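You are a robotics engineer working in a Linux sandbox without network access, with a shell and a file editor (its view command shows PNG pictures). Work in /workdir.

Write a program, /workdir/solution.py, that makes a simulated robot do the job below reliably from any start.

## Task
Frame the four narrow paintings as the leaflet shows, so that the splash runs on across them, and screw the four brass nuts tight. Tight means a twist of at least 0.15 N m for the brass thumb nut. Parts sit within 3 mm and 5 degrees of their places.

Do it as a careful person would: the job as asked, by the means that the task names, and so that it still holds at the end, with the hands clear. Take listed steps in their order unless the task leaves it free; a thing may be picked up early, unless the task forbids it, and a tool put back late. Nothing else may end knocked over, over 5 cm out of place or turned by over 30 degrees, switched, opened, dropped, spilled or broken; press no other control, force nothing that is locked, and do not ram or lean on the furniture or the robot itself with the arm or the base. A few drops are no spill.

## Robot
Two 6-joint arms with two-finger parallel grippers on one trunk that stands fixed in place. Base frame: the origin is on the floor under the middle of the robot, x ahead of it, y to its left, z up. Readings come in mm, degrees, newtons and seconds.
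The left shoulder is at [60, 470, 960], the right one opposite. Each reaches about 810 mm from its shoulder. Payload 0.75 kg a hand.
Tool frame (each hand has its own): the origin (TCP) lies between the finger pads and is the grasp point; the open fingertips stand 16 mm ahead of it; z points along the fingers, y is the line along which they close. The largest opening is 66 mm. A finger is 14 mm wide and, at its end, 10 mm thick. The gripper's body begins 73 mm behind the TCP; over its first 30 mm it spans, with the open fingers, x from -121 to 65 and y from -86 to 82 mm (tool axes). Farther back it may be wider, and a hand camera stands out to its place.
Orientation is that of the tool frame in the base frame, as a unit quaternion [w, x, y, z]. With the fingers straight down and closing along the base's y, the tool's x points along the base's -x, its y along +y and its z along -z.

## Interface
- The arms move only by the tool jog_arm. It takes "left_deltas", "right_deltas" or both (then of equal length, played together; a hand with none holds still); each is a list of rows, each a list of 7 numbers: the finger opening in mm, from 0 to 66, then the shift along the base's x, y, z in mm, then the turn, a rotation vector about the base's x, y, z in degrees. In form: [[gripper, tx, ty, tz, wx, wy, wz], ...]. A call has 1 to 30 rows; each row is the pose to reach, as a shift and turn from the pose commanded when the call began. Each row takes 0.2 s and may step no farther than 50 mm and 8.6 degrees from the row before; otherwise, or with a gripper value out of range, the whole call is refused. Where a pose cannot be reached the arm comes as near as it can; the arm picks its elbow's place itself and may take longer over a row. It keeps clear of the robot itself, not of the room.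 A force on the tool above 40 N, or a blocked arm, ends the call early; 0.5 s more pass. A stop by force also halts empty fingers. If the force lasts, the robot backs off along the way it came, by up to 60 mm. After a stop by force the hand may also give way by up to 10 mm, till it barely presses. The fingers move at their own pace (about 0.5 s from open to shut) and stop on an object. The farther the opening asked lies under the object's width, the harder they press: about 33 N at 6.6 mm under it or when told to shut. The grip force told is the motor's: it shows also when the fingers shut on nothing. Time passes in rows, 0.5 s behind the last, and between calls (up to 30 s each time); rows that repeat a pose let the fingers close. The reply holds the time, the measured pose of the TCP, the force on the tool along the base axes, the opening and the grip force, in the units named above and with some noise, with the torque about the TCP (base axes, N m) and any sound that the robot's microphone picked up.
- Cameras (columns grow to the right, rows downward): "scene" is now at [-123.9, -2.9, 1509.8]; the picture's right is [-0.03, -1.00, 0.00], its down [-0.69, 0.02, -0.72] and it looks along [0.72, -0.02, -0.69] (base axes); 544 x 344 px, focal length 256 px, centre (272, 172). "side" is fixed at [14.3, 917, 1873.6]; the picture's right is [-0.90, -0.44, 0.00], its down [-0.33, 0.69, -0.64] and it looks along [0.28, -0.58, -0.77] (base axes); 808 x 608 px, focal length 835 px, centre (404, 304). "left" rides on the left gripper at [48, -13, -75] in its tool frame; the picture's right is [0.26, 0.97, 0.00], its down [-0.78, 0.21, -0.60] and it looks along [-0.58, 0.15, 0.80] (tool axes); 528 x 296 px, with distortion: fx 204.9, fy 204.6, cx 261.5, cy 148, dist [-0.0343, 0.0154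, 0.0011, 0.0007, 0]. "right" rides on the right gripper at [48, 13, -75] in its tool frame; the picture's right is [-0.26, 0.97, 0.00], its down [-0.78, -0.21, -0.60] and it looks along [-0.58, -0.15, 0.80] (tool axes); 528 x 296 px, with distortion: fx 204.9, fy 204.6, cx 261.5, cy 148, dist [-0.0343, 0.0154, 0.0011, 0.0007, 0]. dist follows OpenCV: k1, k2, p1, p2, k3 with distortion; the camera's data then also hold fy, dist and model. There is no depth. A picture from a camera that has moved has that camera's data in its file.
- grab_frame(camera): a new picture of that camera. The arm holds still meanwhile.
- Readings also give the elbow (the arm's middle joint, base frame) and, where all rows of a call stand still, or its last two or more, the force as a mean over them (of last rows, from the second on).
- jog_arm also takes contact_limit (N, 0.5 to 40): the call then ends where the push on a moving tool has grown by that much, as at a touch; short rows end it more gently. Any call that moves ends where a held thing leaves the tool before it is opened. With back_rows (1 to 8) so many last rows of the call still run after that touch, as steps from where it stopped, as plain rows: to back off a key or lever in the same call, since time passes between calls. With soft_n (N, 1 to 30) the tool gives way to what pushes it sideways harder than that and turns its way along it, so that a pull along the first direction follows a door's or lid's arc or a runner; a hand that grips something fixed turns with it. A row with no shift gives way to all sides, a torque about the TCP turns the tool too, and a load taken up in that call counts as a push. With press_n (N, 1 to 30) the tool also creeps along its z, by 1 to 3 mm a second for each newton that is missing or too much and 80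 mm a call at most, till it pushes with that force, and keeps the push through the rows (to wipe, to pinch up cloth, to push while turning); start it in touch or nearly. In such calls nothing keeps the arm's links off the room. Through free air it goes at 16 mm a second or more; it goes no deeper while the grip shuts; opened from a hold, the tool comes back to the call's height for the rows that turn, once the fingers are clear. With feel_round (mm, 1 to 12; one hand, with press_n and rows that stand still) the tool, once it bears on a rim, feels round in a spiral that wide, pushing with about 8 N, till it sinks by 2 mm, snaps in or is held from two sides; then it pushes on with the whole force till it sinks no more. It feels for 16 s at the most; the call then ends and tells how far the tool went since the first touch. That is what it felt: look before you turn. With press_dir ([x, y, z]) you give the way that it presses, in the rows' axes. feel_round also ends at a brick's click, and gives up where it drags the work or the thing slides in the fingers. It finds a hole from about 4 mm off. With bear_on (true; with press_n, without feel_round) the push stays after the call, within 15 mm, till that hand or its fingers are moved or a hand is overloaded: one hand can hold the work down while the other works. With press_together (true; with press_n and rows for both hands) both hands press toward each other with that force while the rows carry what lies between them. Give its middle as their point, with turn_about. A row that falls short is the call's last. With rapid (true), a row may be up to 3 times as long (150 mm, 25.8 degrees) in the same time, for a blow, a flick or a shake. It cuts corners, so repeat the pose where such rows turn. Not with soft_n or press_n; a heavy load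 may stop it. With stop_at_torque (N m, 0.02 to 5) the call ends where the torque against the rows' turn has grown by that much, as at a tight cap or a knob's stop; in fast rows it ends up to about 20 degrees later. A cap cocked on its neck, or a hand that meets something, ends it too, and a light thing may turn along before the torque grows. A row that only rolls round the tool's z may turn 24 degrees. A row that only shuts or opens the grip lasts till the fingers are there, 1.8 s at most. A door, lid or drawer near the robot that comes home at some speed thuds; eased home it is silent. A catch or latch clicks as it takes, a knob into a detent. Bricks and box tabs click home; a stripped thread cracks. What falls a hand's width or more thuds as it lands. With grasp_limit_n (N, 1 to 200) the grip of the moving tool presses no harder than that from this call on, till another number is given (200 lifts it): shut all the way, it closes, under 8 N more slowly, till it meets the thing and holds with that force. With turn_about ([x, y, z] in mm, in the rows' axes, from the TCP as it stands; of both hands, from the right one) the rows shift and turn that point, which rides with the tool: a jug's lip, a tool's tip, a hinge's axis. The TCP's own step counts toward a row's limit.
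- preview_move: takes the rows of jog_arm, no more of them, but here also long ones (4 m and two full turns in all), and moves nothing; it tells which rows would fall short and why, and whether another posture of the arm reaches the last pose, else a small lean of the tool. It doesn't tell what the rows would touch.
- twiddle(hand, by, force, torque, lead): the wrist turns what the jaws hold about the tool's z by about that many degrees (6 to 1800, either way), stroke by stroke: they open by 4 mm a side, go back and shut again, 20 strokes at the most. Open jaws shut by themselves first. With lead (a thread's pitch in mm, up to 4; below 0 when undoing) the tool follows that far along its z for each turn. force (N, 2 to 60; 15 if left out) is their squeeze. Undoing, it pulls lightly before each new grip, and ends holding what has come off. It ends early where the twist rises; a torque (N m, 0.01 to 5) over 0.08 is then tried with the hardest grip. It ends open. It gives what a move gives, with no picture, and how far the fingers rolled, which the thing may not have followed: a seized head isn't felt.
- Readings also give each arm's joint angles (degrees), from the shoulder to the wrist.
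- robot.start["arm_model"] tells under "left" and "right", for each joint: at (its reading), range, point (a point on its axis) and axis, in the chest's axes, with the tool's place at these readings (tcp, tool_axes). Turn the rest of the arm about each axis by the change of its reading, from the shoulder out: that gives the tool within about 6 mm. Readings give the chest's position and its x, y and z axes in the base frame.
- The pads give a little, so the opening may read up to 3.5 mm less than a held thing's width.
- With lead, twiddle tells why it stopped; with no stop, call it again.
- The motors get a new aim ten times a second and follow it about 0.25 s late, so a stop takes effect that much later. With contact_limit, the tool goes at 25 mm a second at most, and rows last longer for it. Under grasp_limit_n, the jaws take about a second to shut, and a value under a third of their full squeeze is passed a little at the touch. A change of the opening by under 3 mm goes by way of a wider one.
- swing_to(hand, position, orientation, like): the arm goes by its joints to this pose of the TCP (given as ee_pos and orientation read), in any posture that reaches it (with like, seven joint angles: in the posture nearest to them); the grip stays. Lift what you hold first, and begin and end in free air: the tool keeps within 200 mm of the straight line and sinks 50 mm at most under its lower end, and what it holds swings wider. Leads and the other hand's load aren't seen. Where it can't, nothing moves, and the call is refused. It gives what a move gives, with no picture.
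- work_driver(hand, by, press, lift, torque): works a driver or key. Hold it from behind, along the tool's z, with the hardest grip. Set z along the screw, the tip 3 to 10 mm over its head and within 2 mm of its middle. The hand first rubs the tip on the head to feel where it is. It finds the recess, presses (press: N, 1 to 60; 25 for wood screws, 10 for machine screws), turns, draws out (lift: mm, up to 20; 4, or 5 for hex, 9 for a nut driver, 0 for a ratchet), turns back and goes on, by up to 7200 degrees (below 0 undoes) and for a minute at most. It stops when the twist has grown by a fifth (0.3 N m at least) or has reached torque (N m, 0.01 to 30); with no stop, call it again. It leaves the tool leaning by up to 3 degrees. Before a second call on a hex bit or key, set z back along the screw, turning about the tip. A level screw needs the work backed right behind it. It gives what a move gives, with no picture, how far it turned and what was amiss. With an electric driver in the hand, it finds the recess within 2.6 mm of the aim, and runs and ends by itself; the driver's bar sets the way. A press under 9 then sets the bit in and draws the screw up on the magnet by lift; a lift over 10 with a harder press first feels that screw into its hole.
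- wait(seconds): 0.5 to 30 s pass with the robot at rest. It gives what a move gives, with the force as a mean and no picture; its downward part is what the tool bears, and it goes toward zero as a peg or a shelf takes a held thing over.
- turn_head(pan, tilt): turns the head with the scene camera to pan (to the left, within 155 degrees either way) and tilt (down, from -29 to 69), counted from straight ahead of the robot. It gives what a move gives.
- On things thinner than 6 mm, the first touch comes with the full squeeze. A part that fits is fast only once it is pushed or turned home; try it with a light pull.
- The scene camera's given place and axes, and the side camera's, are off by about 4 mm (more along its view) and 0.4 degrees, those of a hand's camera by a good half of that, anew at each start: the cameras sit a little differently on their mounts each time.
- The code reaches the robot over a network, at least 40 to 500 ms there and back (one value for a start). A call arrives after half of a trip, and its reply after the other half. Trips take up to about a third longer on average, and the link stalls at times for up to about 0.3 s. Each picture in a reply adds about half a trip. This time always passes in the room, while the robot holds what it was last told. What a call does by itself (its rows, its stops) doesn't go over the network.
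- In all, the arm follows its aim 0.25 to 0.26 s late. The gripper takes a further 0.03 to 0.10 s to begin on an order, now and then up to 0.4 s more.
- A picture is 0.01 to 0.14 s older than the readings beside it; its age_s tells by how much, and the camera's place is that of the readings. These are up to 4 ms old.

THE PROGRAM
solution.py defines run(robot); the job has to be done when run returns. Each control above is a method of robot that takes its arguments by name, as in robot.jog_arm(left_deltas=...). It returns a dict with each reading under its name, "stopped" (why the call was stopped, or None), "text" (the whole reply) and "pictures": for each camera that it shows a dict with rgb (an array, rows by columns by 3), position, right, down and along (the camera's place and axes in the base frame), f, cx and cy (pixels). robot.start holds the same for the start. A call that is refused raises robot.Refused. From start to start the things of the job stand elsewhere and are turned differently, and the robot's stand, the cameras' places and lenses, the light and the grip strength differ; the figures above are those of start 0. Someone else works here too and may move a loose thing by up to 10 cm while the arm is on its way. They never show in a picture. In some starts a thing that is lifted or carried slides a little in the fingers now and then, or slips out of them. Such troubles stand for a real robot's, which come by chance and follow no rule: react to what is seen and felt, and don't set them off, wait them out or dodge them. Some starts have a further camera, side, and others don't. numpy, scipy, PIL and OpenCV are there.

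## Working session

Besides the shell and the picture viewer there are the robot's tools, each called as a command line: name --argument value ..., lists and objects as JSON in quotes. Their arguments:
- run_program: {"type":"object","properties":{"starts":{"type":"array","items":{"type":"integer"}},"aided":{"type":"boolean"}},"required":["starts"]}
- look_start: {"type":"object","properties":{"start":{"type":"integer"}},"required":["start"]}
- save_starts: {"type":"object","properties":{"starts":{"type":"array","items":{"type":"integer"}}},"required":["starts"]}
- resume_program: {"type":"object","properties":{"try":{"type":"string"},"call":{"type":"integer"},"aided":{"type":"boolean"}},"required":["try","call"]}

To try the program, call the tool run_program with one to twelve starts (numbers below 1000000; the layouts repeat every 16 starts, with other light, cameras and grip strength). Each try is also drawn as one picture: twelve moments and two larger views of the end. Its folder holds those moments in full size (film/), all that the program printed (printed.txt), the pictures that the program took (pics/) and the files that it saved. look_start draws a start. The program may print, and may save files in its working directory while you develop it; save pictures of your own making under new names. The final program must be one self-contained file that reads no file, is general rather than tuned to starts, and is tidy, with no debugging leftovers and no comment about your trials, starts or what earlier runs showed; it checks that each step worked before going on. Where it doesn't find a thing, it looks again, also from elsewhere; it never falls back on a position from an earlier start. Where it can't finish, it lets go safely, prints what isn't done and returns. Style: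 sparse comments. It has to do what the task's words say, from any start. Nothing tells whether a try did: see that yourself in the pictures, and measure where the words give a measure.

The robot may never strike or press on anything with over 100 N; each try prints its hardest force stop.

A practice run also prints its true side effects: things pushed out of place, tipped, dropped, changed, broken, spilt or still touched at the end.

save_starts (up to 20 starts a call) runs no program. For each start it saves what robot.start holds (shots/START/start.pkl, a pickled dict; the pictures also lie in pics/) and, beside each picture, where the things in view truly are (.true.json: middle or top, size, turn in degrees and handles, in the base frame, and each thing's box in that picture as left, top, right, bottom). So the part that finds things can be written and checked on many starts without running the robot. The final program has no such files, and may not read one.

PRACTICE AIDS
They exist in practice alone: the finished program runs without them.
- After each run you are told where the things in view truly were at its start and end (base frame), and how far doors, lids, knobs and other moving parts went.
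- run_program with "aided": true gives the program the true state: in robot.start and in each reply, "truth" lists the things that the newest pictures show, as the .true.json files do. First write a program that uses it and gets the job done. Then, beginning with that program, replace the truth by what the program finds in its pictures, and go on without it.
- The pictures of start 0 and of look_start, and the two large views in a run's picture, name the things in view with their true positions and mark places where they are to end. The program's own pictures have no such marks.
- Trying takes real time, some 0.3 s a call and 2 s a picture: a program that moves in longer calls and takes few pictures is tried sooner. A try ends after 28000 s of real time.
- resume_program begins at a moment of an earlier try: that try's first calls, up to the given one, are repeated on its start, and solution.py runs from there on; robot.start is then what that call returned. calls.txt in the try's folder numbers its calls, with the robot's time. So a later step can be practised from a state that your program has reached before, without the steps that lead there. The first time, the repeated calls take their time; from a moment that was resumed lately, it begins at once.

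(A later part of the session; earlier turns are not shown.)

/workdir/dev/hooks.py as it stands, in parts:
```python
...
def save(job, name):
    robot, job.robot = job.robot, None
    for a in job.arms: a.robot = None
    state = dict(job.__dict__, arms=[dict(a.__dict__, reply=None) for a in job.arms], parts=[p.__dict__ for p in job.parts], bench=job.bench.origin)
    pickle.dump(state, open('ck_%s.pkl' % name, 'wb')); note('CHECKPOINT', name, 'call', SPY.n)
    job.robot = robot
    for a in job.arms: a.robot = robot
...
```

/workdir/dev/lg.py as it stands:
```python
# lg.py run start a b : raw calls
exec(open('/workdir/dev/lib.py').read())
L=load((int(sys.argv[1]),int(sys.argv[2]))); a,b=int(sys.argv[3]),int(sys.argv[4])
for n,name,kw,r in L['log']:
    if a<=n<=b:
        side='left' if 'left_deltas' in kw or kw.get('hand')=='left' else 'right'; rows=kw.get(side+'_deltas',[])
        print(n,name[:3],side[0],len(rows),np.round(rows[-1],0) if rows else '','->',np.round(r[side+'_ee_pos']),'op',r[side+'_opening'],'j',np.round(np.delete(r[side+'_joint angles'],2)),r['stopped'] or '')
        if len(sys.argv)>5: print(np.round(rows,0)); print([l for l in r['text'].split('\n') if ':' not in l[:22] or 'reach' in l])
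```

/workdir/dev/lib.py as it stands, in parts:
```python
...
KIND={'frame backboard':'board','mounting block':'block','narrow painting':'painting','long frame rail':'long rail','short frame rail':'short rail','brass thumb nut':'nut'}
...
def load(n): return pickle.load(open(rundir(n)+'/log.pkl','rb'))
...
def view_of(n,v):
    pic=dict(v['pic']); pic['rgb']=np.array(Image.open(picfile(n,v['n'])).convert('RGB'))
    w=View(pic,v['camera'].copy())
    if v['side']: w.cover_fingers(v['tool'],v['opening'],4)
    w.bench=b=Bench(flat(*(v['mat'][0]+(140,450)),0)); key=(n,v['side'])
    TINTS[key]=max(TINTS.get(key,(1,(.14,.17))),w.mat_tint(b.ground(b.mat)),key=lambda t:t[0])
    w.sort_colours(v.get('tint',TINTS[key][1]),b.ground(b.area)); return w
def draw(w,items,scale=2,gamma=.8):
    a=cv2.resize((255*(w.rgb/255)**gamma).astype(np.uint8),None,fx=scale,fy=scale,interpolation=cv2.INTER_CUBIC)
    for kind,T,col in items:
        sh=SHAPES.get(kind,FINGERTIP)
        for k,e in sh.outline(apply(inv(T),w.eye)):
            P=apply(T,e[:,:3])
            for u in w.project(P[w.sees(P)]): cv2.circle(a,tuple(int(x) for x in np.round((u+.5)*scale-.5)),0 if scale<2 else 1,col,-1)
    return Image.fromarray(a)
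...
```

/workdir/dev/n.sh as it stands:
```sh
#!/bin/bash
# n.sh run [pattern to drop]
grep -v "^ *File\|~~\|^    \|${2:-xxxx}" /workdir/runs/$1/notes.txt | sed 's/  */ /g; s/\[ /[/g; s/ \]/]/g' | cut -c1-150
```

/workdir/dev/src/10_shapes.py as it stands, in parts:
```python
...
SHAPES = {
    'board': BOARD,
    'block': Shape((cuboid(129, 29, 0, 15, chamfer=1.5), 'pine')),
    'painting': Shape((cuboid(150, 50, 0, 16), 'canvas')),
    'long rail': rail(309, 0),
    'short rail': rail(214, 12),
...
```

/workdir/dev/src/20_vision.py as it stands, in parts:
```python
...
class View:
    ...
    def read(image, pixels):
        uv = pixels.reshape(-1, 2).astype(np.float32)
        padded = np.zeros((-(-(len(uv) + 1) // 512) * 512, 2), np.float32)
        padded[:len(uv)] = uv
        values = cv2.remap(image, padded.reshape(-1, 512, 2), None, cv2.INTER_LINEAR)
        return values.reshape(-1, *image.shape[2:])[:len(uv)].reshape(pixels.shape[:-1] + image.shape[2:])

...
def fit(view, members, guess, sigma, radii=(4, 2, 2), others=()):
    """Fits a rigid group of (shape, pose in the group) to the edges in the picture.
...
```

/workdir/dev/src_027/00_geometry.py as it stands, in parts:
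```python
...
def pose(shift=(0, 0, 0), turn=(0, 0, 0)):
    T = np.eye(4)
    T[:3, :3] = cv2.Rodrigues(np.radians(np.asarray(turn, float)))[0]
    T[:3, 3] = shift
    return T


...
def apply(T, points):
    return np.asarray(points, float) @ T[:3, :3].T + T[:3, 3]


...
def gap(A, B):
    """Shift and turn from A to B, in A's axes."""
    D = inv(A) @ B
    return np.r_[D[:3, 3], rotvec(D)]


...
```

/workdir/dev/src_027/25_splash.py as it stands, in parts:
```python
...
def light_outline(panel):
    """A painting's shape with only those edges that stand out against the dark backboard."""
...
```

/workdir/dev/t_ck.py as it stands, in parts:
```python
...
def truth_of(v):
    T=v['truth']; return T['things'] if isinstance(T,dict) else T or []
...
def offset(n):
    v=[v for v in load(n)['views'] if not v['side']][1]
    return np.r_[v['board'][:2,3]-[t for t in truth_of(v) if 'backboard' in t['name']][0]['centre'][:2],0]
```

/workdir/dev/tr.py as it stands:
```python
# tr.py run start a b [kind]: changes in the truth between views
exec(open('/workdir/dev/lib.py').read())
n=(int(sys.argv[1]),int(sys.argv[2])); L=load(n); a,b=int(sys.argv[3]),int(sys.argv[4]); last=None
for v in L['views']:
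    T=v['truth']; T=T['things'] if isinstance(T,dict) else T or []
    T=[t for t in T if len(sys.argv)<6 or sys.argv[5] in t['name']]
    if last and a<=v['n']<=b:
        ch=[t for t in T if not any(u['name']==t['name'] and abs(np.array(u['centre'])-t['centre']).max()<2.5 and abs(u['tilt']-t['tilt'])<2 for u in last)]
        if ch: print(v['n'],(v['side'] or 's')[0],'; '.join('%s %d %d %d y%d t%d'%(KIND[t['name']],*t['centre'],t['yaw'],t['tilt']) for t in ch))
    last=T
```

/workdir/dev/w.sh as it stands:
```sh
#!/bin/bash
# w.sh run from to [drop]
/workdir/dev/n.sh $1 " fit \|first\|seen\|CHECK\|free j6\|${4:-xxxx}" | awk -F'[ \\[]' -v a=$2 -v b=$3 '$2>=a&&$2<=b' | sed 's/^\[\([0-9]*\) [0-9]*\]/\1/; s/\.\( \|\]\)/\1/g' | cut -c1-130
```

View /workdir/pics/m.png

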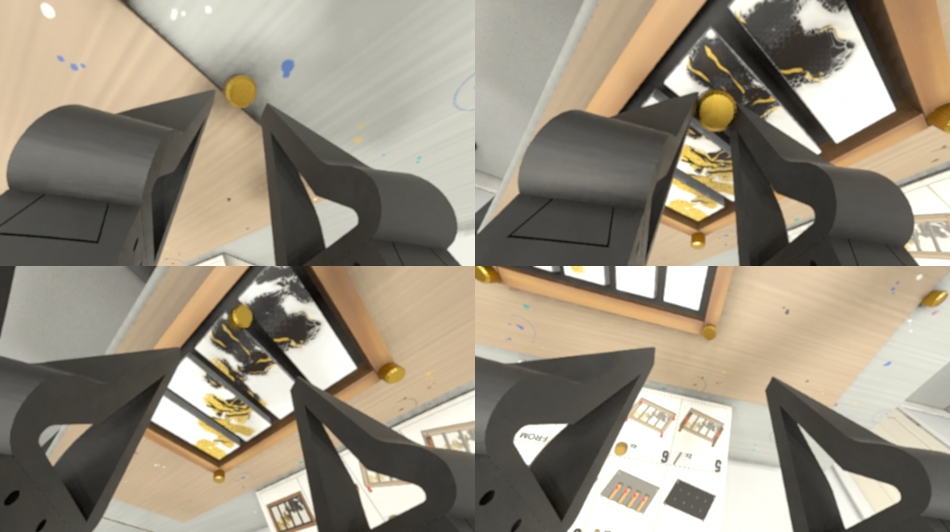

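```bash
cd /workdir; cat > dev/t_z.py <<'EOF'
exec(open('/workdir/dev/t_ck.py').read())
n=(int(sys.argv[1]),int(sys.argv[2])); L=load(n); ims=[]
for a in sys.argv[3:]:
    c,u,v_=map(int,a.split(':')); v=[v for v in L['views'] if v['n']==c][0]; w=view_of(n,v)
    ims.append(cv2.resize(cv2.getRectSubPix(w.rgb,(70,70),(u,v_)),None,fx=3.4,fy=3.4,interpolation=cv2.INTER_CUBIC))
Image.fromarray(np.clip(np.hstack(ims),0,255).astype(np.uint8)).save('/workdir/pics/m.png')
EOF
python - <<'EOF'
exec(open('/workdir/dev/t_ck.py').read())
L=load((31,114)); print([(v['n'],v['side']) for v in L['views'] if 568<v['n']<600])
EOF
python dev/t_z.py 31 114 570:265:103 575:268:122 581:268:56 583:268:100; python dev/lg.py 031 114 571 586 | cut -c1-130; grep -h "plan nut" runs/031_*/notes.txt | awk '{print $5}' | cut -c1-6 | sort | uniq -c
```

```text
[(570, 'left'), (575, 'left'), (581, 'left'), (583, 'left'), (590, None), (592, 'right'), (595, 'left'), (597, 'left'), (599, 'left')]
571 jog l 6 [ 29.   3.  -1. -32.  -0.  -0.   1.] -> [473. 452. 762.] op 29.4 j [  4.  31. 107.  -5.  40. -52.] 
572 jog l 4 [29.  0. -0. -2. -0.  0. -0.] -> [474. 452. 762.] op 29.8 j [  4.  31. 107.  -5.  40. -53.] 
573 jog l 2 [0. 0. 0. 0. 0. 0. 0.] -> [474. 452. 762.] op 19.9 j [  4.  31. 107.  -5.  40. -53.] 
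574 jog l 18 [   0. -121. -434.   75.   -4.   -2.    0.] -> [355.  21. 825.] op 19.9 j [58. 44. 67. -4. 67. -1.] 
576 jog l 4 [  0. -13.  23. -33.  -4.  -2.  -1.] -> [342.  46. 790.] op 19.9 j [58. 40. 84. -4. 51. -1.] 
577 jog l 4 [ 0. -0. -0. -6. -0.  0. -0.] -> [343.  47. 788.] op 19.9 j [57. 40. 84. -4. 50. -2.] 
578 jog l 2 [25.  0.  0.  0.  0.  0.  0.] -> [343.  47. 788.] op 24.8 j [57. 40. 84. -4. 50. -1.] 
579 jog l 4 [25.  0.  3. 22.  0. -0.  0.] -> [343.  48. 807.] op 24.8 j [57. 38. 83. -4. 53. -2.] 
580 jog l 6 [66.  3. -1. 83.  4.  2.  2.] -> [347.  44. 888.] op 66.1 j [58. 35. 71. -4. 73. -1.] 
582 jog l 7 [ 34.  -6.   8. -70.  -3.   1.  28.] -> [341.  55. 822.] op 34.1 j [57. 38. 80. -4. 61. 28.] 
584 jog l 6 [ 34.  -4.  -0. -28.  -0.   0.  -0.] -> [335.  54. 794.] op 34.1 j [58. 40. 82. -4. 57. 29.] 
585 jog l 2 [0. 0. 0. 0. 0. 0. 0.] -> [336.  52. 802.] op 0.0 j [58. 39. 82. -4. 57. 29.] 
586 jog l 2 [5. 0. 0. 0. 0. 0. 0.] -> [336.  52. 802.] op 5.8 j [58. 39. 81. -4. 57. 29.] 
     58 left
     40 left>(
     31 right
```

View /workdir/pics/m.png

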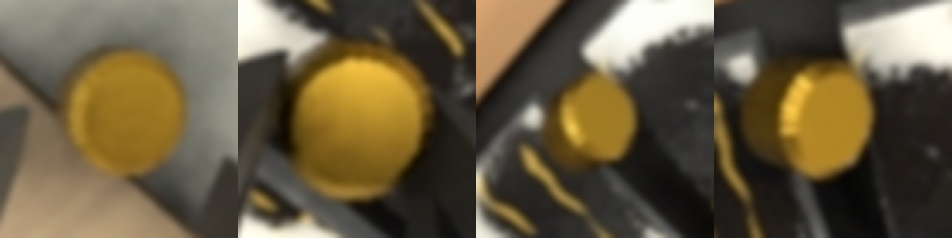

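```bash
cd /workdir; grep "^\[575 " runs/031_start114/notes.txt | cut -c1-100 | head -30; cat > dev/t_held.py <<'EOF'
exec(open('/workdir/dev/t_ck.py').read())
for d in sorted(glob.glob('/workdir/runs/031_*')+glob.glob('/workdir/runs/027_*')):
    n=(int(d[14:17]),int(d.split('start')[1])); L=load(n); by={}
    for f in L['fits']:
        if f['radii']==(10,6,4,2,2): by.setdefault(f['n'],[]).append(f)
    out=[]
    for c,fs in by.items():
        b=max(fs,key=lambda f:f['match']); k=b['members'][0][0]; g=gap(fs[0]['guess'],b['pose'])
        if 'nut' in k or np.linalg.norm(g[:3])>7 or b['match']<.7: out.append('%s%d:%.2f(%.0f,%.0f,%.0f)'%('' if 'nut' in k else k[0].upper(),c,b['match'],g[0],g[2],g[4]))
    print(n[1],' '.join(out))
EOF
python dev/t_held.py
```

```text
[575 1251]   fit nut m 0.50 e 0.33 n 73 d [-0.7  0.1  0.9  0.1  0.2  0. ] sd [0.8 0.3 1.  1.  2.9 0.
[575 1251]   fit nut m 0.48 e 0.46 n 75 d [ 5.   0.   0.6 -0.  -1.1  0. ] sd [0.9 0.3 1.1 1.  2.9 0.
[575 1251]   fit nut m 0.54 e 0.53 n 71 d [-3.6  0.  -0.6  0.   0.8  0. ] sd [0.9 0.3 1.2 1.  2.9 0.
[575 1251]   fit nut m 0.47 e 0.42 n 72 d [ 2.6  0.1  1.2  0.1 -0.4  0. ] sd [0.9 0.3 1.1 1.  2.9 0.
[575 1251]   fit nut m 0.49 e 0.44 n 75 d [ 1.1  0.   0.7  0.  -0.1  0. ] sd [0.9 0.3 1.1 1.  2.9 0.
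[575 1251]   fit nut m 0.48 e 0.47 n 72 d [-0.1  0.  -0.2 -0.  -0.2  0. ] sd [0.8 0.3 1.1 1.  2.9 0.
[575 1251]   fit nut m 0.41 e 0.38 n 108 d [-1.2 -0.  -0.2 -0.   0.3 -0. ] sd [0.8 0.3 1.4 0.9 2.8 0
[575 1251]   fit nut m 0.15 e 0.14 n 72 d [-0.7  0.  -0.2  0.   0.1  0. ] sd [1.2 0.3 1.8 1.  3.  0.
[575 1251]   fit nut m 0.29 e 0.27 n 140 d [-0.   0.1  2.1  0.1 -0.1  0. ] sd [0.7 0.2 1.3 1.  2.7 0
[575 1251]   fit nut m 0.39 e 0.26 n 100 d [ 0.4  0.   0.6  0.1 -0.1  0. ] sd [1.2 0.3 1.3 1.  2.9 0
[575 1251]   fit nut m 0.47 e 0.32 n 74 d [ 1.9 -0.   0.9  0.  -0.7 -0. ] sd [0.9 0.3 1.  1.  2.9 0.
[575 1251]   fit nut m 0.45 e 0.31 n 69 d [ 2.8 -0.   1.1  0.  -0.5  0. ] sd [0.9 0.3 1.  1.  2.9 0.
[575 1251]   fit nut m 0.49 e 0.35 n 68 d [ 2.9  0.   2.1  0.  -0.5  0. ] sd [0.9 0.3 0.9 1.  2.8 0.
[575 1251]   fit nut m 0.39 e 0.34 n 75 d [-1.5  0.  -0.3  0.   0.2  0. ] sd [1.4 0.3 1.4 1.  3.  0.
[575 1251]   fit nut m 0.69 e 0.64 n 100 d [ 2.5  0.2  4.5  0.3 -1.2  0. ] sd [1.2 0.3 1.  1.  2.9 0
[575 1251]   fit board m 0.88 e 0.82 n 1297 d [ 2.9  0.6  0.8 -0.  -0.1  0.3] sd [0.1 0.1 0.1 0.1 0.
100 451:0.88(2,-2,0) 515:0.97(1,2,-0) 529:0.90(2,-2,-1) 590:0.91(1,1,-0) 666:0.99(1,-1,2)
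102 S301:0.58(4,-4,6)
103 P161:0.79(-8,0,-0) 411:0.99(1,1,0) 482:0.90(3,-2,0) 495:0.98(2,-1,-0) 552:0.79(2,-0,-0) 606:0.94(1,1,1)
104 375:1.00(1,-1,-1) 381:1.00(0,-0,0)
105 P222:0.82(-6,4,0) 383:0.88(3,-3,0) 434:0.93(0,2,0) 447:1.00(2,-1,0) 502:0.89(2,-2,-1) 515:0.89(-0,0,0) 572:0.75(2,-1,4) 585:0.92(1,-1,-1)
106 P238:0.89(8,-4,-0) L256:0.87(25,-4,6) 452:0.89(1,-1,-0)
107 P221:0.84(-9,4,-0) 385:0.86(2,-1,0) 453:0.99(1,1,0) 467:1.00(1,-1,0) 525:0.94(1,-1,-1) 585:0.76(3,-4,-2) 599:1.00(2,1,-0)
108 380:1.00(1,-1,0) 437:0.89(1,-1,-1) 450:0.93(2,-1,-0) 509:0.97(1,-0,-0) 559:0.92(1,-2,-1) 572:1.00(1,0,0)
109 412:1.00(1,0,1) 513:0.90(1,0,0) 526:0.98(1,-0,-0) 597:0.97(1,-1,-1) 650:0.96(1,1,0)
110 433:0.89(1,-1,-1)
111 P232:0.83(15,-0,1) 383:0.95(1,-1,-1) 442:0.97(3,-2,-1) 455:0.94(1,-0,0) 514:0.95(1,-0,-0) 569:0.98(2,-0,0)
97 391:1.00(1,-2,-1) 453:0.89(2,-3,0) 467:0.94(2,-0,0)
112 402:0.91(2,-2,0) 461:0.95(0,-2,-6) 474:0.94(1,-0,0) 530:0.94(3,-1,22) 544:0.89(1,2,-0) 559:0.91(-1,1,-1) 572:0.92(1,0,-0) 627:1.00(3,0,1)
113 390:1.00(2,-2,-1) 452:0.82(-0,0,-5) 465:0.96(1,-0,0) 543:0.85(3,-0,1) 595:1.00(0,1,1)
114 402:1.00(1,-1,-1) 465:0.79(3,-4,-1) 478:0.98(1,-1,-0) 575:0.69(28,4,5)
115 416:0.99(1,-0,0) 477:0.90(2,-1,-1) 490:1.00(2,-1,0) 555:0.89(1,-1,4) 676:0.87(3,1,23) 690:0.98(1,-1,-1)
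117 389:0.98(1,-1,-0) 444:1.00(0,-0,-0) 457:0.90(1,-1,1) 515:0.91(1,-1,-1) 569:1.00(1,1,0)
118 402:0.91(1,-1,-1) 459:0.79(3,-1,17) 472:0.95(0,-1,0) 530:0.89(1,-1,0) 590:0.55(2,0,4) 617:1.00(1,-0,0)
120 
122 383:0.98(1,-1,-0) 437:0.86(-0,0,-4) 450:0.98(1,-1,0) 506:0.89(0,-1,0) 562:1.00(1,0,1)
123 395:0.85(-0,-0,-4) 462:0.88(0,1,-0) 477:1.00(1,-1,0) 558:0.94(0,1,-0) 632:0.91(-2,-6,-3) 646:0.93(1,-0,0)
125 P250:0.91(-19,5,1) P252:0.91(20,-5,1) 468:1.00(1,-0,0) 577:0.91(0,-0,-0) 591:0.92(1,0,0) 606:0.94(1,1,-0) 618:0.92(1,-0,1) 631:1.00(1,-1,1) 685:0.90(1,-1,-1) 738:0.95(1,-2,1)
126 P242:0.84(-7,2,-1) 407:0.99(1,-1,-0) 462:0.87(2,-3,0) 475:0.96(1,-1,-1) 533:0.93(1,-1,-1) 590:0.68(3,-1,10) 603:0.99(0,-1,-1)
127 P233:0.81(19,-1,5) 398:0.91(1,-1,-1) 455:0.89(1,-1,-0) 468:1.00(1,-1,0) 527:0.92(1,-0,-1) 662:1.00(1,-0,-0)
```

```bash
cd /workdir; cat > dev/t_held2.py <<'EOF'
exec(open('/workdir/dev/t_ck.py').read())
for d in sorted(glob.glob('/workdir/runs/031_*')+glob.glob('/workdir/runs/027_*')):
    n=(int(d[14:17]),int(d.split('start')[1])); L=load(n); by={}; V={v['n']:v for v in L['views']}
    for f in L['fits']:
        if f['radii']==(10,6,4,2,2): by.setdefault(f['n'],[]).append(f)
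    out=[]
    for c,fs in by.items():
        k=fs[0]['members'][0][0]
        if 'nut' in k: continue
        v=V[c]; T=truth_of(v); B=[t for t in T if 'backboard' in t['name']]
        if not B: continue
        nx=[x for x in L['views'] if x['n']>c][0]
        off=np.r_[nx['board'][:2,3]-B[0]['centre'][:2],0]
        def err(X):
            P=X@fs[0]['members'][0][1]; m=apply(P,(0,0,SHAPES[k].height/2))-off
            t=min((np.array(t['centre']) for t in T if KIND[t['name']]==k.replace('fallen ','')),key=lambda t:np.linalg.norm(t-m))
            return (m-t)@P[:3,0]
        b=max(fs,key=lambda f:f['match'])
        if abs(err(b['pose']))>4 or abs(err(fs[0]['guess']))>6: out.append('%s%d: guess %.0f -> '%(k[0].upper(),c,err(fs[0]['guess']))+' '.join('%.0f:%.2f'%(e,m) for e,m in sorted({(round(err(f['pose'])/2)*2,round(f['match']*20)/20) for f in fs},key=lambda x:-x[1])[:4]))
    if out: print(n[1],'; '.join(out))
EOF
python dev/t_held2.py
```

```text
100 L314: guess 6 -> 2:0.90; L316: guess 7 -> 2:0.85 -4:0.35 2:0.35 8:0.35
102 S301: guess 239 -> 240:0.60 242:0.55 246:0.50 242:0.45
103 P161: guess 1 -> -6:0.80 4:0.75 2:0.75 -6:0.75
105 P222: guess -1 -> -6:0.80 0:0.80 -20:0.75 12:0.70
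106 B83: guess 9 -> 6:0.90; B85: guess 7 -> 6:0.90; B87: guess 7 -> 8:0.90; B90: guess 7 -> 0:1.00 8:0.85; P238: guess -8 -> 0:0.90 -2:0.85 -8:0.75 -10:0.75; L256: guess -23 -> 0:0.85 -24:0.35 -18:0.30 -12:0.30
107 P221: guess 1 -> -8:0.85 -8:0.80 0:0.80 0:0.75
109 B120: guess 6 -> 8:0.90; B122: guess 7 -> 8:0.90; B126: guess 7 -> 6:0.90; B129: guess 7 -> 6:0.90; B132: guess 7 -> 6:0.90; B134: guess 7 -> 8:0.90
110 B117: guess 1 -> 0:0.90 6:0.90 0:0.85 -10:0.75Traceback (most recent call last):
  File "/workdir/dev/t_held2.py", line 19, in <module>
    if abs(err(b['pose']))>4 or abs(err(fs[0]['guess']))>6: out.append('%s%d: guess %.0f -> '%(k[0].upper(),c,err(fs[0]['guess']))+' '.join('%.0f:%.2f'%(e,m) for e,m in sorted({(round(err(f['pose'])/2)*2,round(f['match']*20)/20) for f in fs},key=lambda x:-x[1])[:4]))
           ~~~^^^^^^^^^^^
  File "/workdir/dev/t_held2.py", line 16, in err
    t=min((np.array(t['centre']) for t in T if KIND[t['name']]==k.replace('fallen ','')),key=lambda t:np.linalg.norm(t-m))
  File "/workdir/dev/t_held2.py", line 16, in <genexpr>
    t=min((np.array(t['centre']) for t in T if KIND[t['name']]==k.replace('fallen ','')),key=lambda t:np.linalg.norm(t-m))
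                                               ~~~~^^^^^^^^^^^
KeyError: 'framing board'
```

```bash
cd /workdir; sed -i "s/KIND\[t\['name'\]\]/KIND.get(t['name'])/; s/glob.glob('\/workdir\/runs\/031_\*')+glob.glob('\/workdir\/runs\/027_\*')/glob.glob('\/workdir\/runs\/031_*')+glob.glob('\/workdir\/runs\/027_start111')/" dev/t_held2.py; python dev/t_held2.py | cut -c1-700
```

```text
111 P232: guess -2 -> -2:0.85 14:0.85 2:0.80 8:0.80
123 B64: guess 5 -> 8:0.90; B66: guess 8 -> 8:0.90; B71: guess 8 -> 0:1.00 8:0.85
125 P250: guess -0 -> -20:0.90 0:0.75; P252: guess -19 -> 0:0.90; P276: guess 19 -> 20:0.95
126 B135: guess 5 -> 6:0.95; P242: guess 2 -> -4:0.85 -6:0.85 8:0.80 4:0.80
127 P233: guess -2 -> -2:0.80 6:0.80 16:0.80 18:0.75
```

```bash
cd /workdir; cat > dev/t_held3.py <<'EOF'
exec(open('/workdir/dev/t_ck.py').read())
ims=[]
for a in sys.argv[1:]:
    r,s,c=map(int,a.split(':')); n=(r,s); L=load(n); v=[v for v in L['views'] if v['n']==c][0]; w=view_of(n,v)
    fs=[f for f in L['fits'] if f['n']==c and f['radii']==(10,6,4,2,2)]; k,M=fs[0]['members'][0]; b=max(fs,key=lambda f:f['match'])
    im=np.array(draw(w,[(k,fs[0]['pose']@M,(255,0,0)),(k,b['pose']@M,(0,120,255))],1,1))[:,130:400]
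    ims.append(im)
Image.fromarray(np.hstack(ims)).resize((int(270*len(ims)*1.25),370)).save('/workdir/pics/m.png')
EOF
python dev/t_held3.py 31:125:250 27:105:222 27:109:120 31:123:64
```

```text
(no output)
```

View /workdir/pics/m.png

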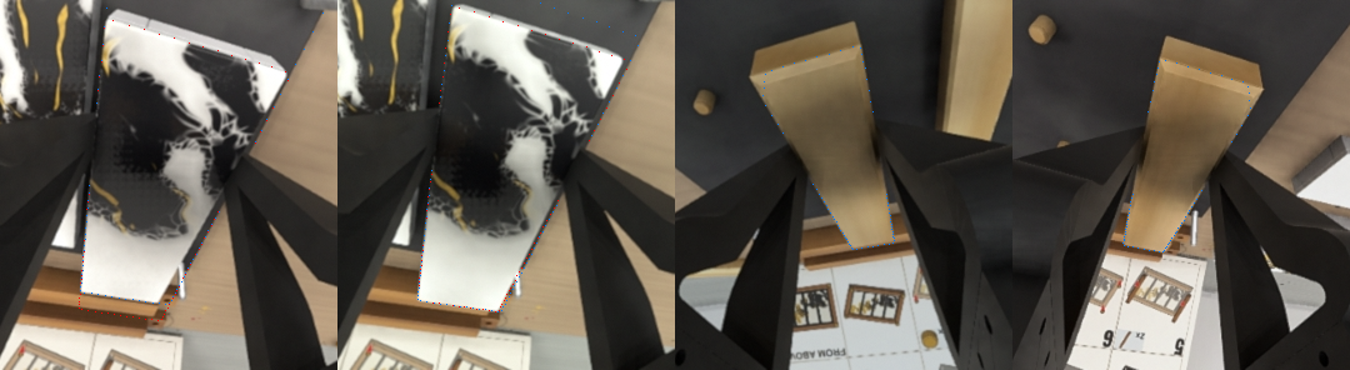

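```bash
cd /workdir; cat dev/src/25_splash.py | cut -c1-160 | grep -v "^    '" ; cat > dev/t_held4.py <<'EOF'
exec(open('/workdir/dev/t_ck.py').read())
slides = [(0, 0, 0), (-5, 0, 0), (5, 0, 0), (0, -5, 0), (0, 0, 4), (0, 0, -4), (-10, 0, 0), (10, 0, 0),
          (-17, 0, 0), (17, 0, 0), (0, 0, 10), (0, 0, 16), (0, 0, 22), (10, 0, 10), (25, 0, 6)]
rows=[]
for d in sorted(glob.glob('/workdir/runs/031_*')+glob.glob('/workdir/runs/027_*'))[int(sys.argv[1])::2]:
    n=(int(d[14:17]),int(d.split('start')[1])); L=load(n); by={}; V={v['n']:v for v in L['views']}
    for f in L['fits']:
        if f['radii']==(10,6,4,2,2): by.setdefault(f['n'],f)
    for c,f in by.items():
        k,M=f['members'][0]
        if k not in('painting','block','long rail','short rail'): continue
        v=V[c]; T=truth_of(v); B=[t for t in T if 'backboard' in t['name']]; ts=[np.array(t['centre']) for t in T if KIND.get(t['name'])==k]
        nx=[x for x in L['views'] if x['n']>c]
        if not B or not ts or not nx: continue
        off=np.r_[nx[0]['board'][:2,3]-B[0]['centre'][:2],0]
        def err(X):
            P=X@M; m=apply(P,(0,0,SHAPES[k].height/2))-off
            return (m-min(ts,key=lambda t:np.linalg.norm(t-m)))@P[:3,:3]
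        if abs(err(f['guess'])[0])>60: continue
        w=view_of(n,v); held=[p for p in v['parts'] if p[2]=='held'][0]
        for var,sh in [('a',SHAPES[k])]+([('b',light_outline(held[3]))] if k=='painting' else []):
            fs=[fit(w,[(sh,M)],f['guess']@pose((x,0,z),(0,p,0)),f['sigma'],f['radii']) for x,z,p in slides]
            rows.append(dict(n=n,c=c,k=k,var=var,panel=held[3],g=err(f['guess']),fits=[(q.match,q.ends,q.seen,gap(f['guess'],q.pose),err(q.pose)) for q in fs]))
pickle.dump(rows,open('/workdir/data/held%s.pkl'%sys.argv[1],'wb'))
EOF
time (python dev/t_held4.py 0 & python dev/t_held4.py 1; wait)
```

```text
# The leaflet's picture from above, one block for each painting: white, black (#), gold (O), mixed.
SPLASH = """
    .... .... ..o. ooOO
    .... .... ..Oo OoOx
    .... .... .ooO x:OO
    .... ...o xxoO ooOO
    .... ...: xxxO o.oo
    .::. oo.: #xx: o...
    :##x ##:: .xx. o...
    .### ##xx ooO. ....
    :o## ##:x x... ....
    #:## ##:: :... ....
    x:## ##:. .... ....
    :xo: ##:. .... ....
"""
PAINTS = {'.': (1, 1, 1), ':': (0.62, 0.62, 0.63), '#': (0.25, 0.25, 0.27),
          'o': (0.95, 0.87, 0.66), 'O': (0.9, 0.74, 0.33), 'x': (0.6, 0.52, 0.3)}
PANELS = np.array([[PAINTS[c] for c in row] for row in SPLASH.split()]).reshape(12, 4, 4, 3).swapaxes(0, 1)


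def panel_misfit(view, T):
    """How unlike each panel the painting at T looks: as it lies, and turned round."""
    points = apply(T, grid(np.linspace(72, -72, 36), np.linspace(22, -22, 12), [16]))
    rgb, seen = view.read(view.smooth, view.project(points)), view.sees(points)
    white = np.median(rgb[rgb[:, 2] >= np.percentile(rgb[:, 2], 75)], 0)
    cells = (rgb / (white + 1)).reshape(12, 3, 4, 3, 3).mean((1, 3))
    seen = seen.reshape(12, 3, 4, 3).all((1, 3))
    return np.transpose([(np.square(PANELS[:, ::way, ::way] - cells).sum(3) * seen).sum((1, 2)) for way in (1, -1)])


def splash_rating(view, panel, distance):
    """A function that tells how well the picture at each place (x, y, z, yaw) follows the panel, up to 1."""
    blurred = cv2.GaussianBlur(view.rgb, (0, 0), 3.5 * view.focal[0] / distance)
    x, y = grid(np.linspace(68.75, -68.75, 12), np.linspace(18.75, -18.75, 4)).T

    def rating(places):
        cos, sin = np.cos(np.radians(places[:, 3:])), np.sin(np.radians(places[:, 3:]))
        pixels = view.project(places[:, None, :3] + np.dstack([cos * x - sin * y, sin * x + cos * y, 0 * cos * x + 16]))
        seen = view.read(view.free, pixels)[..., None] + 1e-6
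        a, b = (seen * (v - (seen * v).sum(1, keepdims=True) / seen.sum(1, keepdims=True))
                for v in (view.read(blurred, pixels) / 255, PANELS[panel].reshape(-1, 3)))
        return (a * b).sum((1, 2)) / np.sqrt(((a * a).sum((1, 2)) + 0.3) * np.square(PANELS[panel] - PANELS[panel].mean((0, 1))).sum())

    return rating


@functools.cache
def light_outline(panel):
    """A painting's shape with only those edges that stand out against the dark backboard."""
    shape = Shape((cuboid(150, 50, 0, 16), 'light'))
    x, y = shape.edges[0][:, :2].T
    rows = [np.clip((75 + reach - x) // 12.5, 0, 11).astype(int) for reach in (-5, 5)]
    column = np.clip((25 - y) // 12.5, 0, 3).astype(int)
    shape.edges[0] = shape.edges[0][np.all([PANELS[panel][row, column, 0] > 0.8 for row in rows], 0)]
    return shape
Still running in the background as job /tmp/bash_jobs.1000/1fb9aece116e (pid 6385).
```

```bash
cd /workdir; ls -la data/held*; cat /tmp/bash_jobs.1000/1fb9aece116e/{rc,stderr} 2>&1 | tail; ps aux | grep t_held4 | head -3 | cut -c1-150
```

```text
-rw-r--r-- 1 agent agent 2797497 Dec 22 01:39 data/held0.pkl
-rw-r--r-- 1 agent agent 3080107 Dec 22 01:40 data/held1.pkl
0

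real	16m34.237s
user	28m6.718s
sys	0m1.508s
agent     6418  0.0  0.0   4320  2616 ?        S    01:42   0:00 grep t_held4
```

```bash
cd /workdir; cat > dev/t_held5.py <<'EOF'
import pickle,numpy as np
rows=sum((pickle.load(open('/workdir/data/held%d.pkl'%i,'rb')) for i in (0,1)),[])
mer=lambda f:(2*f[0]+f[1])/3
def choose(fs,m,e,pen,base=0.6):
    t=[]
    for f in fs:
        t.append(f)
        if f[0]>m and f[1]>e: break
    b=max(t,key=lambda f:mer(f)-pen*np.linalg.norm(f[3][:3])-pen*abs(f[3][4])/2)
    return b,len(t)
for k,var in (('block','a'),('painting','a'),('painting','b'),('long rail','a'),('short rail','a')):
    R=[r for r in rows if r['k']==k and r['var']==var]; print(k,var,len(R),'guess>4:',sum(abs(r['g'][0])>4 for r in R))
    for m,e,pen in ((.88,.75,0),(.93,.85,0),(.96,.9,0),(.96,.9,.003),(.96,.9,.006),(.93,.85,.006),(.88,.75,.006),(.96,.9,.01)):
        c=[choose(r['fits'],m,e,pen) for r in R]; E=np.array([b[4] if b[0]>.6 else r['g'] for (b,_),r in zip(c,R)])
        print('  ',m,e,pen,'x>4: %d x>2.5: %d z>3: %d rms %.2f %.2f fits %.1f'%((abs(E[:,0])>4).sum(),(abs(E[:,0])>2.5).sum(),(abs(E[:,2]-np.median(E[:,2]))>3).sum(),E[:,0].std(),E[:,2].std(),np.mean([n for _,n in c])))
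EOF
python dev/t_held5.py
```

```text
block a 399 guess>4: 17
   0.88 0.75 0 x>4: 13 x>2.5: 15 z>3: 0 rms 1.37 0.48 fits 1.3
   0.93 0.85 0 x>4: 2 x>2.5: 4 z>3: 0 rms 0.80 0.48 fits 1.8
   0.96 0.9 0 x>4: 2 x>2.5: 4 z>3: 0 rms 0.80 0.48 fits 2.6
   0.96 0.9 0.003 x>4: 2 x>2.5: 4 z>3: 0 rms 0.80 0.48 fits 2.6
   0.96 0.9 0.006 x>4: 2 x>2.5: 4 z>3: 0 rms 0.80 0.48 fits 2.6
   0.93 0.85 0.006 x>4: 2 x>2.5: 4 z>3: 0 rms 0.80 0.48 fits 1.8
   0.88 0.75 0.006 x>4: 13 x>2.5: 15 z>3: 0 rms 1.37 0.48 fits 1.3
   0.96 0.9 0.01 x>4: 2 x>2.5: 4 z>3: 0 rms 0.80 0.48 fits 2.6
painting a 420 guess>4: 4
   0.88 0.75 0 x>4: 2 x>2.5: 10 z>3: 7 rms 1.58 0.82 fits 2.4
   0.93 0.85 0 x>4: 2 x>2.5: 10 z>3: 7 rms 1.60 0.82 fits 4.6
   0.96 0.9 0 x>4: 2 x>2.5: 13 z>3: 7 rms 1.61 0.82 fits 7.5
   0.96 0.9 0.003 x>4: 1 x>2.5: 12 z>3: 6 rms 1.31 0.78 fits 7.5
   0.96 0.9 0.006 x>4: 1 x>2.5: 12 z>3: 6 rms 1.31 0.78 fits 7.5
   0.93 0.85 0.006 x>4: 1 x>2.5: 9 z>3: 6 rms 1.29 0.78 fits 4.6
   0.88 0.75 0.006 x>4: 2 x>2.5: 10 z>3: 7 rms 1.58 0.82 fits 2.4
   0.96 0.9 0.01 x>4: 1 x>2.5: 11 z>3: 6 rms 1.30 0.78 fits 7.5
painting b 420 guess>4: 4
   0.88 0.75 0 x>4: 4 x>2.5: 23 z>3: 11 rms 1.65 1.14 fits 1.9
   0.93 0.85 0 x>4: 6 x>2.5: 28 z>3: 11 rms 1.72 1.14 fits 2.3
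   0.96 0.9 0 x>4: 6 x>2.5: 23 z>3: 11 rms 1.70 1.13 fits 3.0
   0.96 0.9 0.003 x>4: 4 x>2.5: 21 z>3: 9 rms 1.44 1.03 fits 3.0
   0.96 0.9 0.006 x>4: 3 x>2.5: 19 z>3: 6 rms 1.37 0.74 fits 3.0
   0.93 0.85 0.006 x>4: 3 x>2.5: 24 z>3: 6 rms 1.40 0.75 fits 2.3
   0.88 0.75 0.006 x>4: 3 x>2.5: 21 z>3: 6 rms 1.38 0.75 fits 1.9
   0.96 0.9 0.01 x>4: 2 x>2.5: 18 z>3: 6 rms 1.36 0.74 fits 3.0
long rail a 386 guess>4: 5
   0.88 0.75 0 x>4: 0 x>2.5: 7 z>3: 38 rms 1.01 1.72 fits 3.5
   0.93 0.85 0 x>4: 0 x>2.5: 7 z>3: 33 rms 1.02 1.65 fits 6.3
   0.96 0.9 0 x>4: 0 x>2.5: 7 z>3: 29 rms 1.02 1.51 fits 8.6
   0.96 0.9 0.003 x>4: 0 x>2.5: 7 z>3: 27 rms 1.02 1.43 fits 8.6
   0.96 0.9 0.006 x>4: 0 x>2.5: 6 z>3: 28 rms 1.02 1.42 fits 8.6
   0.93 0.85 0.006 x>4: 0 x>2.5: 6 z>3: 31 rms 1.02 1.56 fits 6.3
   0.88 0.75 0.006 x>4: 0 x>2.5: 6 z>3: 36 rms 1.01 1.65 fits 3.5
   0.96 0.9 0.01 x>4: 0 x>2.5: 6 z>3: 28 rms 1.02 1.42 fits 8.6
short rail a 352 guess>4: 0
   0.88 0.75 0 x>4: 1 x>2.5: 3 z>3: 4 rms 0.91 0.98 fits 4.6
   0.93 0.85 0 x>4: 1 x>2.5: 3 z>3: 4 rms 0.91 0.94 fits 8.7
   0.96 0.9 0 x>4: 1 x>2.5: 3 z>3: 4 rms 0.91 0.94 fits 12.3
   0.96 0.9 0.003 x>4: 1 x>2.5: 3 z>3: 3 rms 0.92 0.91 fits 12.3
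   0.96 0.9 0.006 x>4: 1 x>2.5: 3 z>3: 3 rms 0.92 0.91 fits 12.3
   0.93 0.85 0.006 x>4: 1 x>2.5: 3 z>3: 3 rms 0.92 0.92 fits 8.7
   0.88 0.75 0.006 x>4: 1 x>2.5: 3 z>3: 3 rms 0.92 0.95 fits 4.6
   0.96 0.9 0.01 x>4: 1 x>2.5: 3 z>3: 3 rms 0.91 0.90 fits 12.3
```

```bash
cd /workdir; dev/w.sh 031_start112 520 575 "face\|roll" | cut -c1-90; python dev/tr.py 031 112 520 575 nut | cut -c1-60; echo; dev/w.sh 031_start127 520 650 "face" | cut -c1-130 | tail -42
```

```text
520 plan nut left p0 o3 r0 c2 at [540 527 740]
524 => True nut y0 true [545 535 748] y-91 t0
524 plan nut left p0 o3 r0 c2 at [548 532 740]
526 => True nut y0 true [545 535 748] y-91 t0
528 grip 19.7 [-0.3 0.3 -0.3]
530 stud [0.1 0.5]
536 rim 3.4 down 0.1
538 felt 0.3
541 pull 9.8
542 along 41.0 stayed 17.4 205
544 stud [-0.7 -0.1]
553 rim -0.3 down 13.1
556 pull 9.5
557 along 54.0 stayed 5.8 5
557 TROUBLE a nut does not go onto its stud
564 plan nut left p0 o3 r0 c2 at [613 479 746]
566 => True nut y0 true [546 536 748] y-91 t0
566 plan nut left p10 o0 r0 c3 at [625 484 742]
568 => True nut y0 true [546 536 748] y-91 t0
570 grip 19.9 [-1.3 0.2 -1.8]
572 stud [-0.6 1.3]
530 l nut 314 187 837 y-150 t0
540 l nut 315 190 791 y180 t29
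542 l nut 317 188 800 y180 t29
544 l nut 312 191 843 y-149 t28
555 l nut 518 -111 784 y175 t0; nut 514 178 784 y-154 t0; nu
557 l nut 306 204 777 y179 t23
559 l nut 542 534 775 y-89 t27
566 l nut 546 536 748 y-91 t0

521 => True nut y0 true [442 545 748] y-143 t0
521 plan nut left p0 o3 r0 c2 at [442 551 740]
523 => True nut y0 true [442 545 748] y-143 t0
525 grip 19.9 [0 0.8 0.3]
527 stud [-0.8 -0.9]
536 rim 7.8 down 2.9
539 pull 3.8
540 along 28.3 stayed 45.5 298
563 roll 0.1 STOPPED j6 -41 op 20.1 tq -0.21 F [-1 1 1] [308.3 196.8 794.7] [308 190 784] y137 t0 [402 43 765] y-91 t0
577 roll 0.1 STOPPED j6 159 op 20.4 tq -0.05 F [-3 2 0] [306.4 196.6 796.2] [307 189 784] y136 t0 [401 43 765] y-91 t0
591 roll 0.1 STOPPED j6 158 op 20.8 tq -0.09 F [-2 1 0] [306 196.4 795.4] [306 189 784] y135 t0 [401 43 765] y-91 t0
605 TROUBLE a nut did not get tight
618 roll 0.1 STOPPED j6 161 op 20.0 tq -0.04 F [-1 -0 0] [306.5 195.7 796.1] [306 189 784] y134 t0 [401 43 765] y-91 t0
641 roll 0.1 STOPPED j6 160 op 20.1 tq 0.06 F [-0 1 -1] [306.9 194.4 796.9] [306 189 784] y133 t0 [401 43 765] y-91 t0
650 roll 0.19 STOPPED j6 160 op 19.9 tq -0.04 F [-2 1 -0] [306.1 195.8 796.7] [306 189 784] y133 t0 [401 43 765] y-91 t0
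```

```bash
cd /workdir; grep "roll\|TROUBLE" runs/031_start127/notes.txt | awk -F'[ \\[]' '$2>=545 && $2<=655' | cut -c1-100; grep -h "roll 0.[12][0-9]" runs/031_*/notes.txt | awk '{print $4,$5,$7,$11}' | sort | tr '\n' ';'
```

```text
[550 1116] roll 0.1 free j6 -163 op 20.3 tq 0.02 F [-1.  2.  1.] [306.8 196.6 794.4] 
[552 1125] roll 0.1 free j6 -163 op 20.0 tq 0.02 F [-1.  1.  1.] [307.6 196.3 794.6] 
[554 1139] roll 0.1 free j6 -163 op 19.9 tq 0.11 F [-1.  2.  0.] [306.4 196.5 794.5] 
[556 1152] roll 0.1 free j6 -163 op 19.9 tq 0.06 F [-2.  3. -0.] [306.8 196.7 794.8] 
[558 1165] roll 0.1 free j6 -163 op 20.0 tq 0.07 F [-3.  3.  0.] [306.8 196.8 794.7] 
[560 1178] roll 0.1 free j6 -163 op 20.1 tq 0.09 F [-1.  0.  0.] [307.5 196.5 794.6] 
[563 1187] roll 0.1 STOPPED j6 -41 op 20.1 tq -0.21 F [-1.  1.  1.] [308.3 196.8 794.7] [308 190 784
[570 1205] roll 0.22 free j6 124 op 20.2 tq 0.15 F [1. 0. 1.] [307.1 196.  796. ] 
[577 1214] roll 0.1 STOPPED j6 159 op 20.4 tq -0.05 F [-3.  2.  0.] [306.4 196.6 796.2] [307 189 784
[584 1230] roll 0.19 free j6 124 op 20.1 tq 0.19 F [-0.  0.  0.] [307.5 196.1 796.1] 
[591 1238] roll 0.1 STOPPED j6 158 op 20.8 tq -0.09 F [-2.  1.  0.] [306.  196.4 795.4] [306 189 784
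[598 1255] roll 0.17 free j6 124 op 19.9 tq 0.20 F [ 1. -1.  1.] [307.  195.6 795.8] 
[605 1263] TROUBLE a nut did not get tight
[618 1289] roll 0.1 STOPPED j6 161 op 20.0 tq -0.04 F [-1. -0.  0.] [306.5 195.7 796.1] [306 189 784
[629 1310] roll 0.22 free j6 124 op 20.1 tq 0.17 F [ 1. -2.  0.] [307.  195.2 798. ] 
[641 1326] roll 0.1 STOPPED j6 160 op 20.1 tq 0.06 F [-0.  1. -1.] [306.9 194.4 796.9] [306 189 784]
[650 1338] roll 0.19 STOPPED j6 160 op 19.9 tq -0.04 F [-2.  1. -0.] [306.1 195.8 796.7] [306 189 78
0.17 STOPPED 149 -0.08;0.17 free 124 0.20;0.19 STOPPED -134 -0.04;0.19 STOPPED -137 -0.07;0.19 STOPPED -149 -0.10;0.19 STOPPED -149 -0.11;0.19 STOPPED 140 -0.07;0.19 STOPPED 160 -0.04;0.19 free 124 0.10;0.19 free 124 0.19;0.22 STOPPED -127 -0.07;0.22 STOPPED -127 -0.07;0.22 STOPPED -128 -0.12;0.22 STOPPED -128 -0.12;0.22 STOPPED -129 -0.11;0.22 STOPPED -133 -0.07;0.22 STOPPED -134 -0.07;0.22 STOPPED -137 -0.06;0.22 STOPPED -139 -0.04;0.22 STOPPED -142 -0.18;0.22 STOPPED -145 -0.12;0.22 STOPPED -146 -0.05;0.22 STOPPED -147 -0.03;0.22 STOPPED -149 -0.14;0.22 STOPPED -150 -0.05;0.22 STOPPED -150 -0.08;0.22 STOPPED -155 -0.02;0.22 STOPPED 124 0.02;0.22 STOPPED 127 -0.10;0.22 STOPPED 131 -0.04;0.22 STOPPED 138 -0.07;0.22 STOPPED 139 -0.09;0.22 STOPPED 141 -0.06;0.22 STOPPED 141 -0.15;0.22 STOPPED 146 -0.04;0.22 STOPPED 147 -0.08;0.22 STOPPED 148 0.00;0.22 STOPPED 151 -0.14;0.22 STOPPED 153 -0.05;0.22 STOPPED 153 -0.20;0.22 STOPPED 154 -0.10;0.22 STOPPED 154 -0.10;0.22 STOPPED 155 -0.04;0.22 STOPPED 156 -0.04;0.22 STOPPED 160 -0.08;0.22 free -124 0.12;0.22 free -124 0.20;0.22 free -124 0.21;0.22 free 123 0.03;0.22 free 124 0.15;0.22 free 124 0.16;0.22 free 124 0.17;
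```

```bash
cd /workdir; dev/w.sh 031_start112 340 400 "face\|roll" | cut -c1-70 | tr '\n' ';' | cut -c1-2200; echo; python dev/tr.py 031 112 340 400 short | cut -c1-50 | tr '\n' ';'; echo; dev/w.sh 031_start115 590 690 "face\|roll" | cut -c1-80 | head -44
```

```text
342 => True short rail y0 true [423 -318 758] y0 t0;342 plan short rail right p0 o68 r0 c2 at [429 -320 746];344 => True short rail y0 true [423 -318 758] y0 t0;346 grip 18.9 [1 -0 0.7];350 > -2.0 0.4 25.5 1.4 35.9 m0.98;352 d;353 > 0.7 -1.2 15.8 -9.1 25.8 m0.99;354 d;355 > 1.6 -0.5 5.6 -8.3 21.9 m0.95;356 d;357 > 2.0 -0.9 5.8 -2.3 23.7 m0.94;358 d;359 > 1.0 -0.1 6.0 0.0 13.3 m0.93;360 d;361 > 0.9 -0.1 4.7 -0.3 13.3 m0.93;363 w;364 > 1.0 -1.0 3.2 -1.0 13.3 m0.90;366 w;367 > 1.4 -0.9 0.7 -1.2 13.2 m0.85;369 w;370 > 1.6 -0.0 1.4 -1.3 12.9 m0.77;372 w;373 > 1.5 -0.3 2.7 -1.6 11.9 m0.82;375 w;376 > 1.8 -0.4 3.6 -1.2 11.2 m0.87;378 w;379 > 1.3 -0.0 3.3 -0.7 11.2 m0.94;379 TROUBLE a short rail does not go in;385 put [-1.6 -1 0.2 0.3 -0.1 -0.1] m0.97 0.96 ['0.64', '0.54', '0.89';387 put [-0.2 0.9 -0.3 0 -0.2 -0.4] m1.00 1.00 ['0.53', '0.39', '0.78';390 put [0.3 -0.5 0.2 -0 -0.1 -0.2] m1.00 1.00 ['0.65', '0.45', '0.76';392 put [-0.1 -0.4 -0 0 0 -0.3] m1.00 1.00 ['0.48', '0.66', '0.56'];394 put [0.4 -0.6 -0.2 -0 0.1 0] m0.97 0.92 ['0.41', '0.75', '0.40'];394 plan nut left p0 o3 r0 c2 at [388 478 746];396 => True nut y0 true [391 488 754] y-97 t0;396 plan nut left p0 o3 r0 c2 at [394 484 746];398 => True nut y0 true [391 488 754] y-97 t0;400 grip 19.9 [-0.7 -0.6 -0.4];

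348 r short rail 406 -106 833 y1 t10;350 r short rail 403 -106 794 y1 t3;353 r short rail 406 -112 783 y-2 t3;355 r short rail 406 -111 777 y-2 t5;357 r short rail 406 -108 778 y0 t5;359 r short rail 406 -107 773 y0 t2;
608 TROUBLE a nut was not gripped well
666 plan nut left>(353,-28,771,-56) p10 o0 r-6 c17 at [634 361 740]
669 => True nut y0 true [639 350 752] y-54 t28
669 plan nut left>(353,-28,771,-56) p10 o0 r0 c13 at [634 361 746]
671 => True nut y0 true [639 350 752] y-54 t28
674 grip 19.8 [-1.6 -0.9 -1]
680 plan nut right p0 o3 r0 c2 at [354 -28 771]
683 rival fallen nut m0.77 e0.73
683 => True nut y0 true [349 -33 779] y-97 t0
683 plan nut right p0 o3 r0 c2 at [349 -24 771]
685 rival fallen nut m0.74 e0.65
685 => True nut y0 true [349 -33 779] y-97 t0
688 grip 19.9 [-0.6 0.2 0.2]
690 stud [-1.2 1.2]
```

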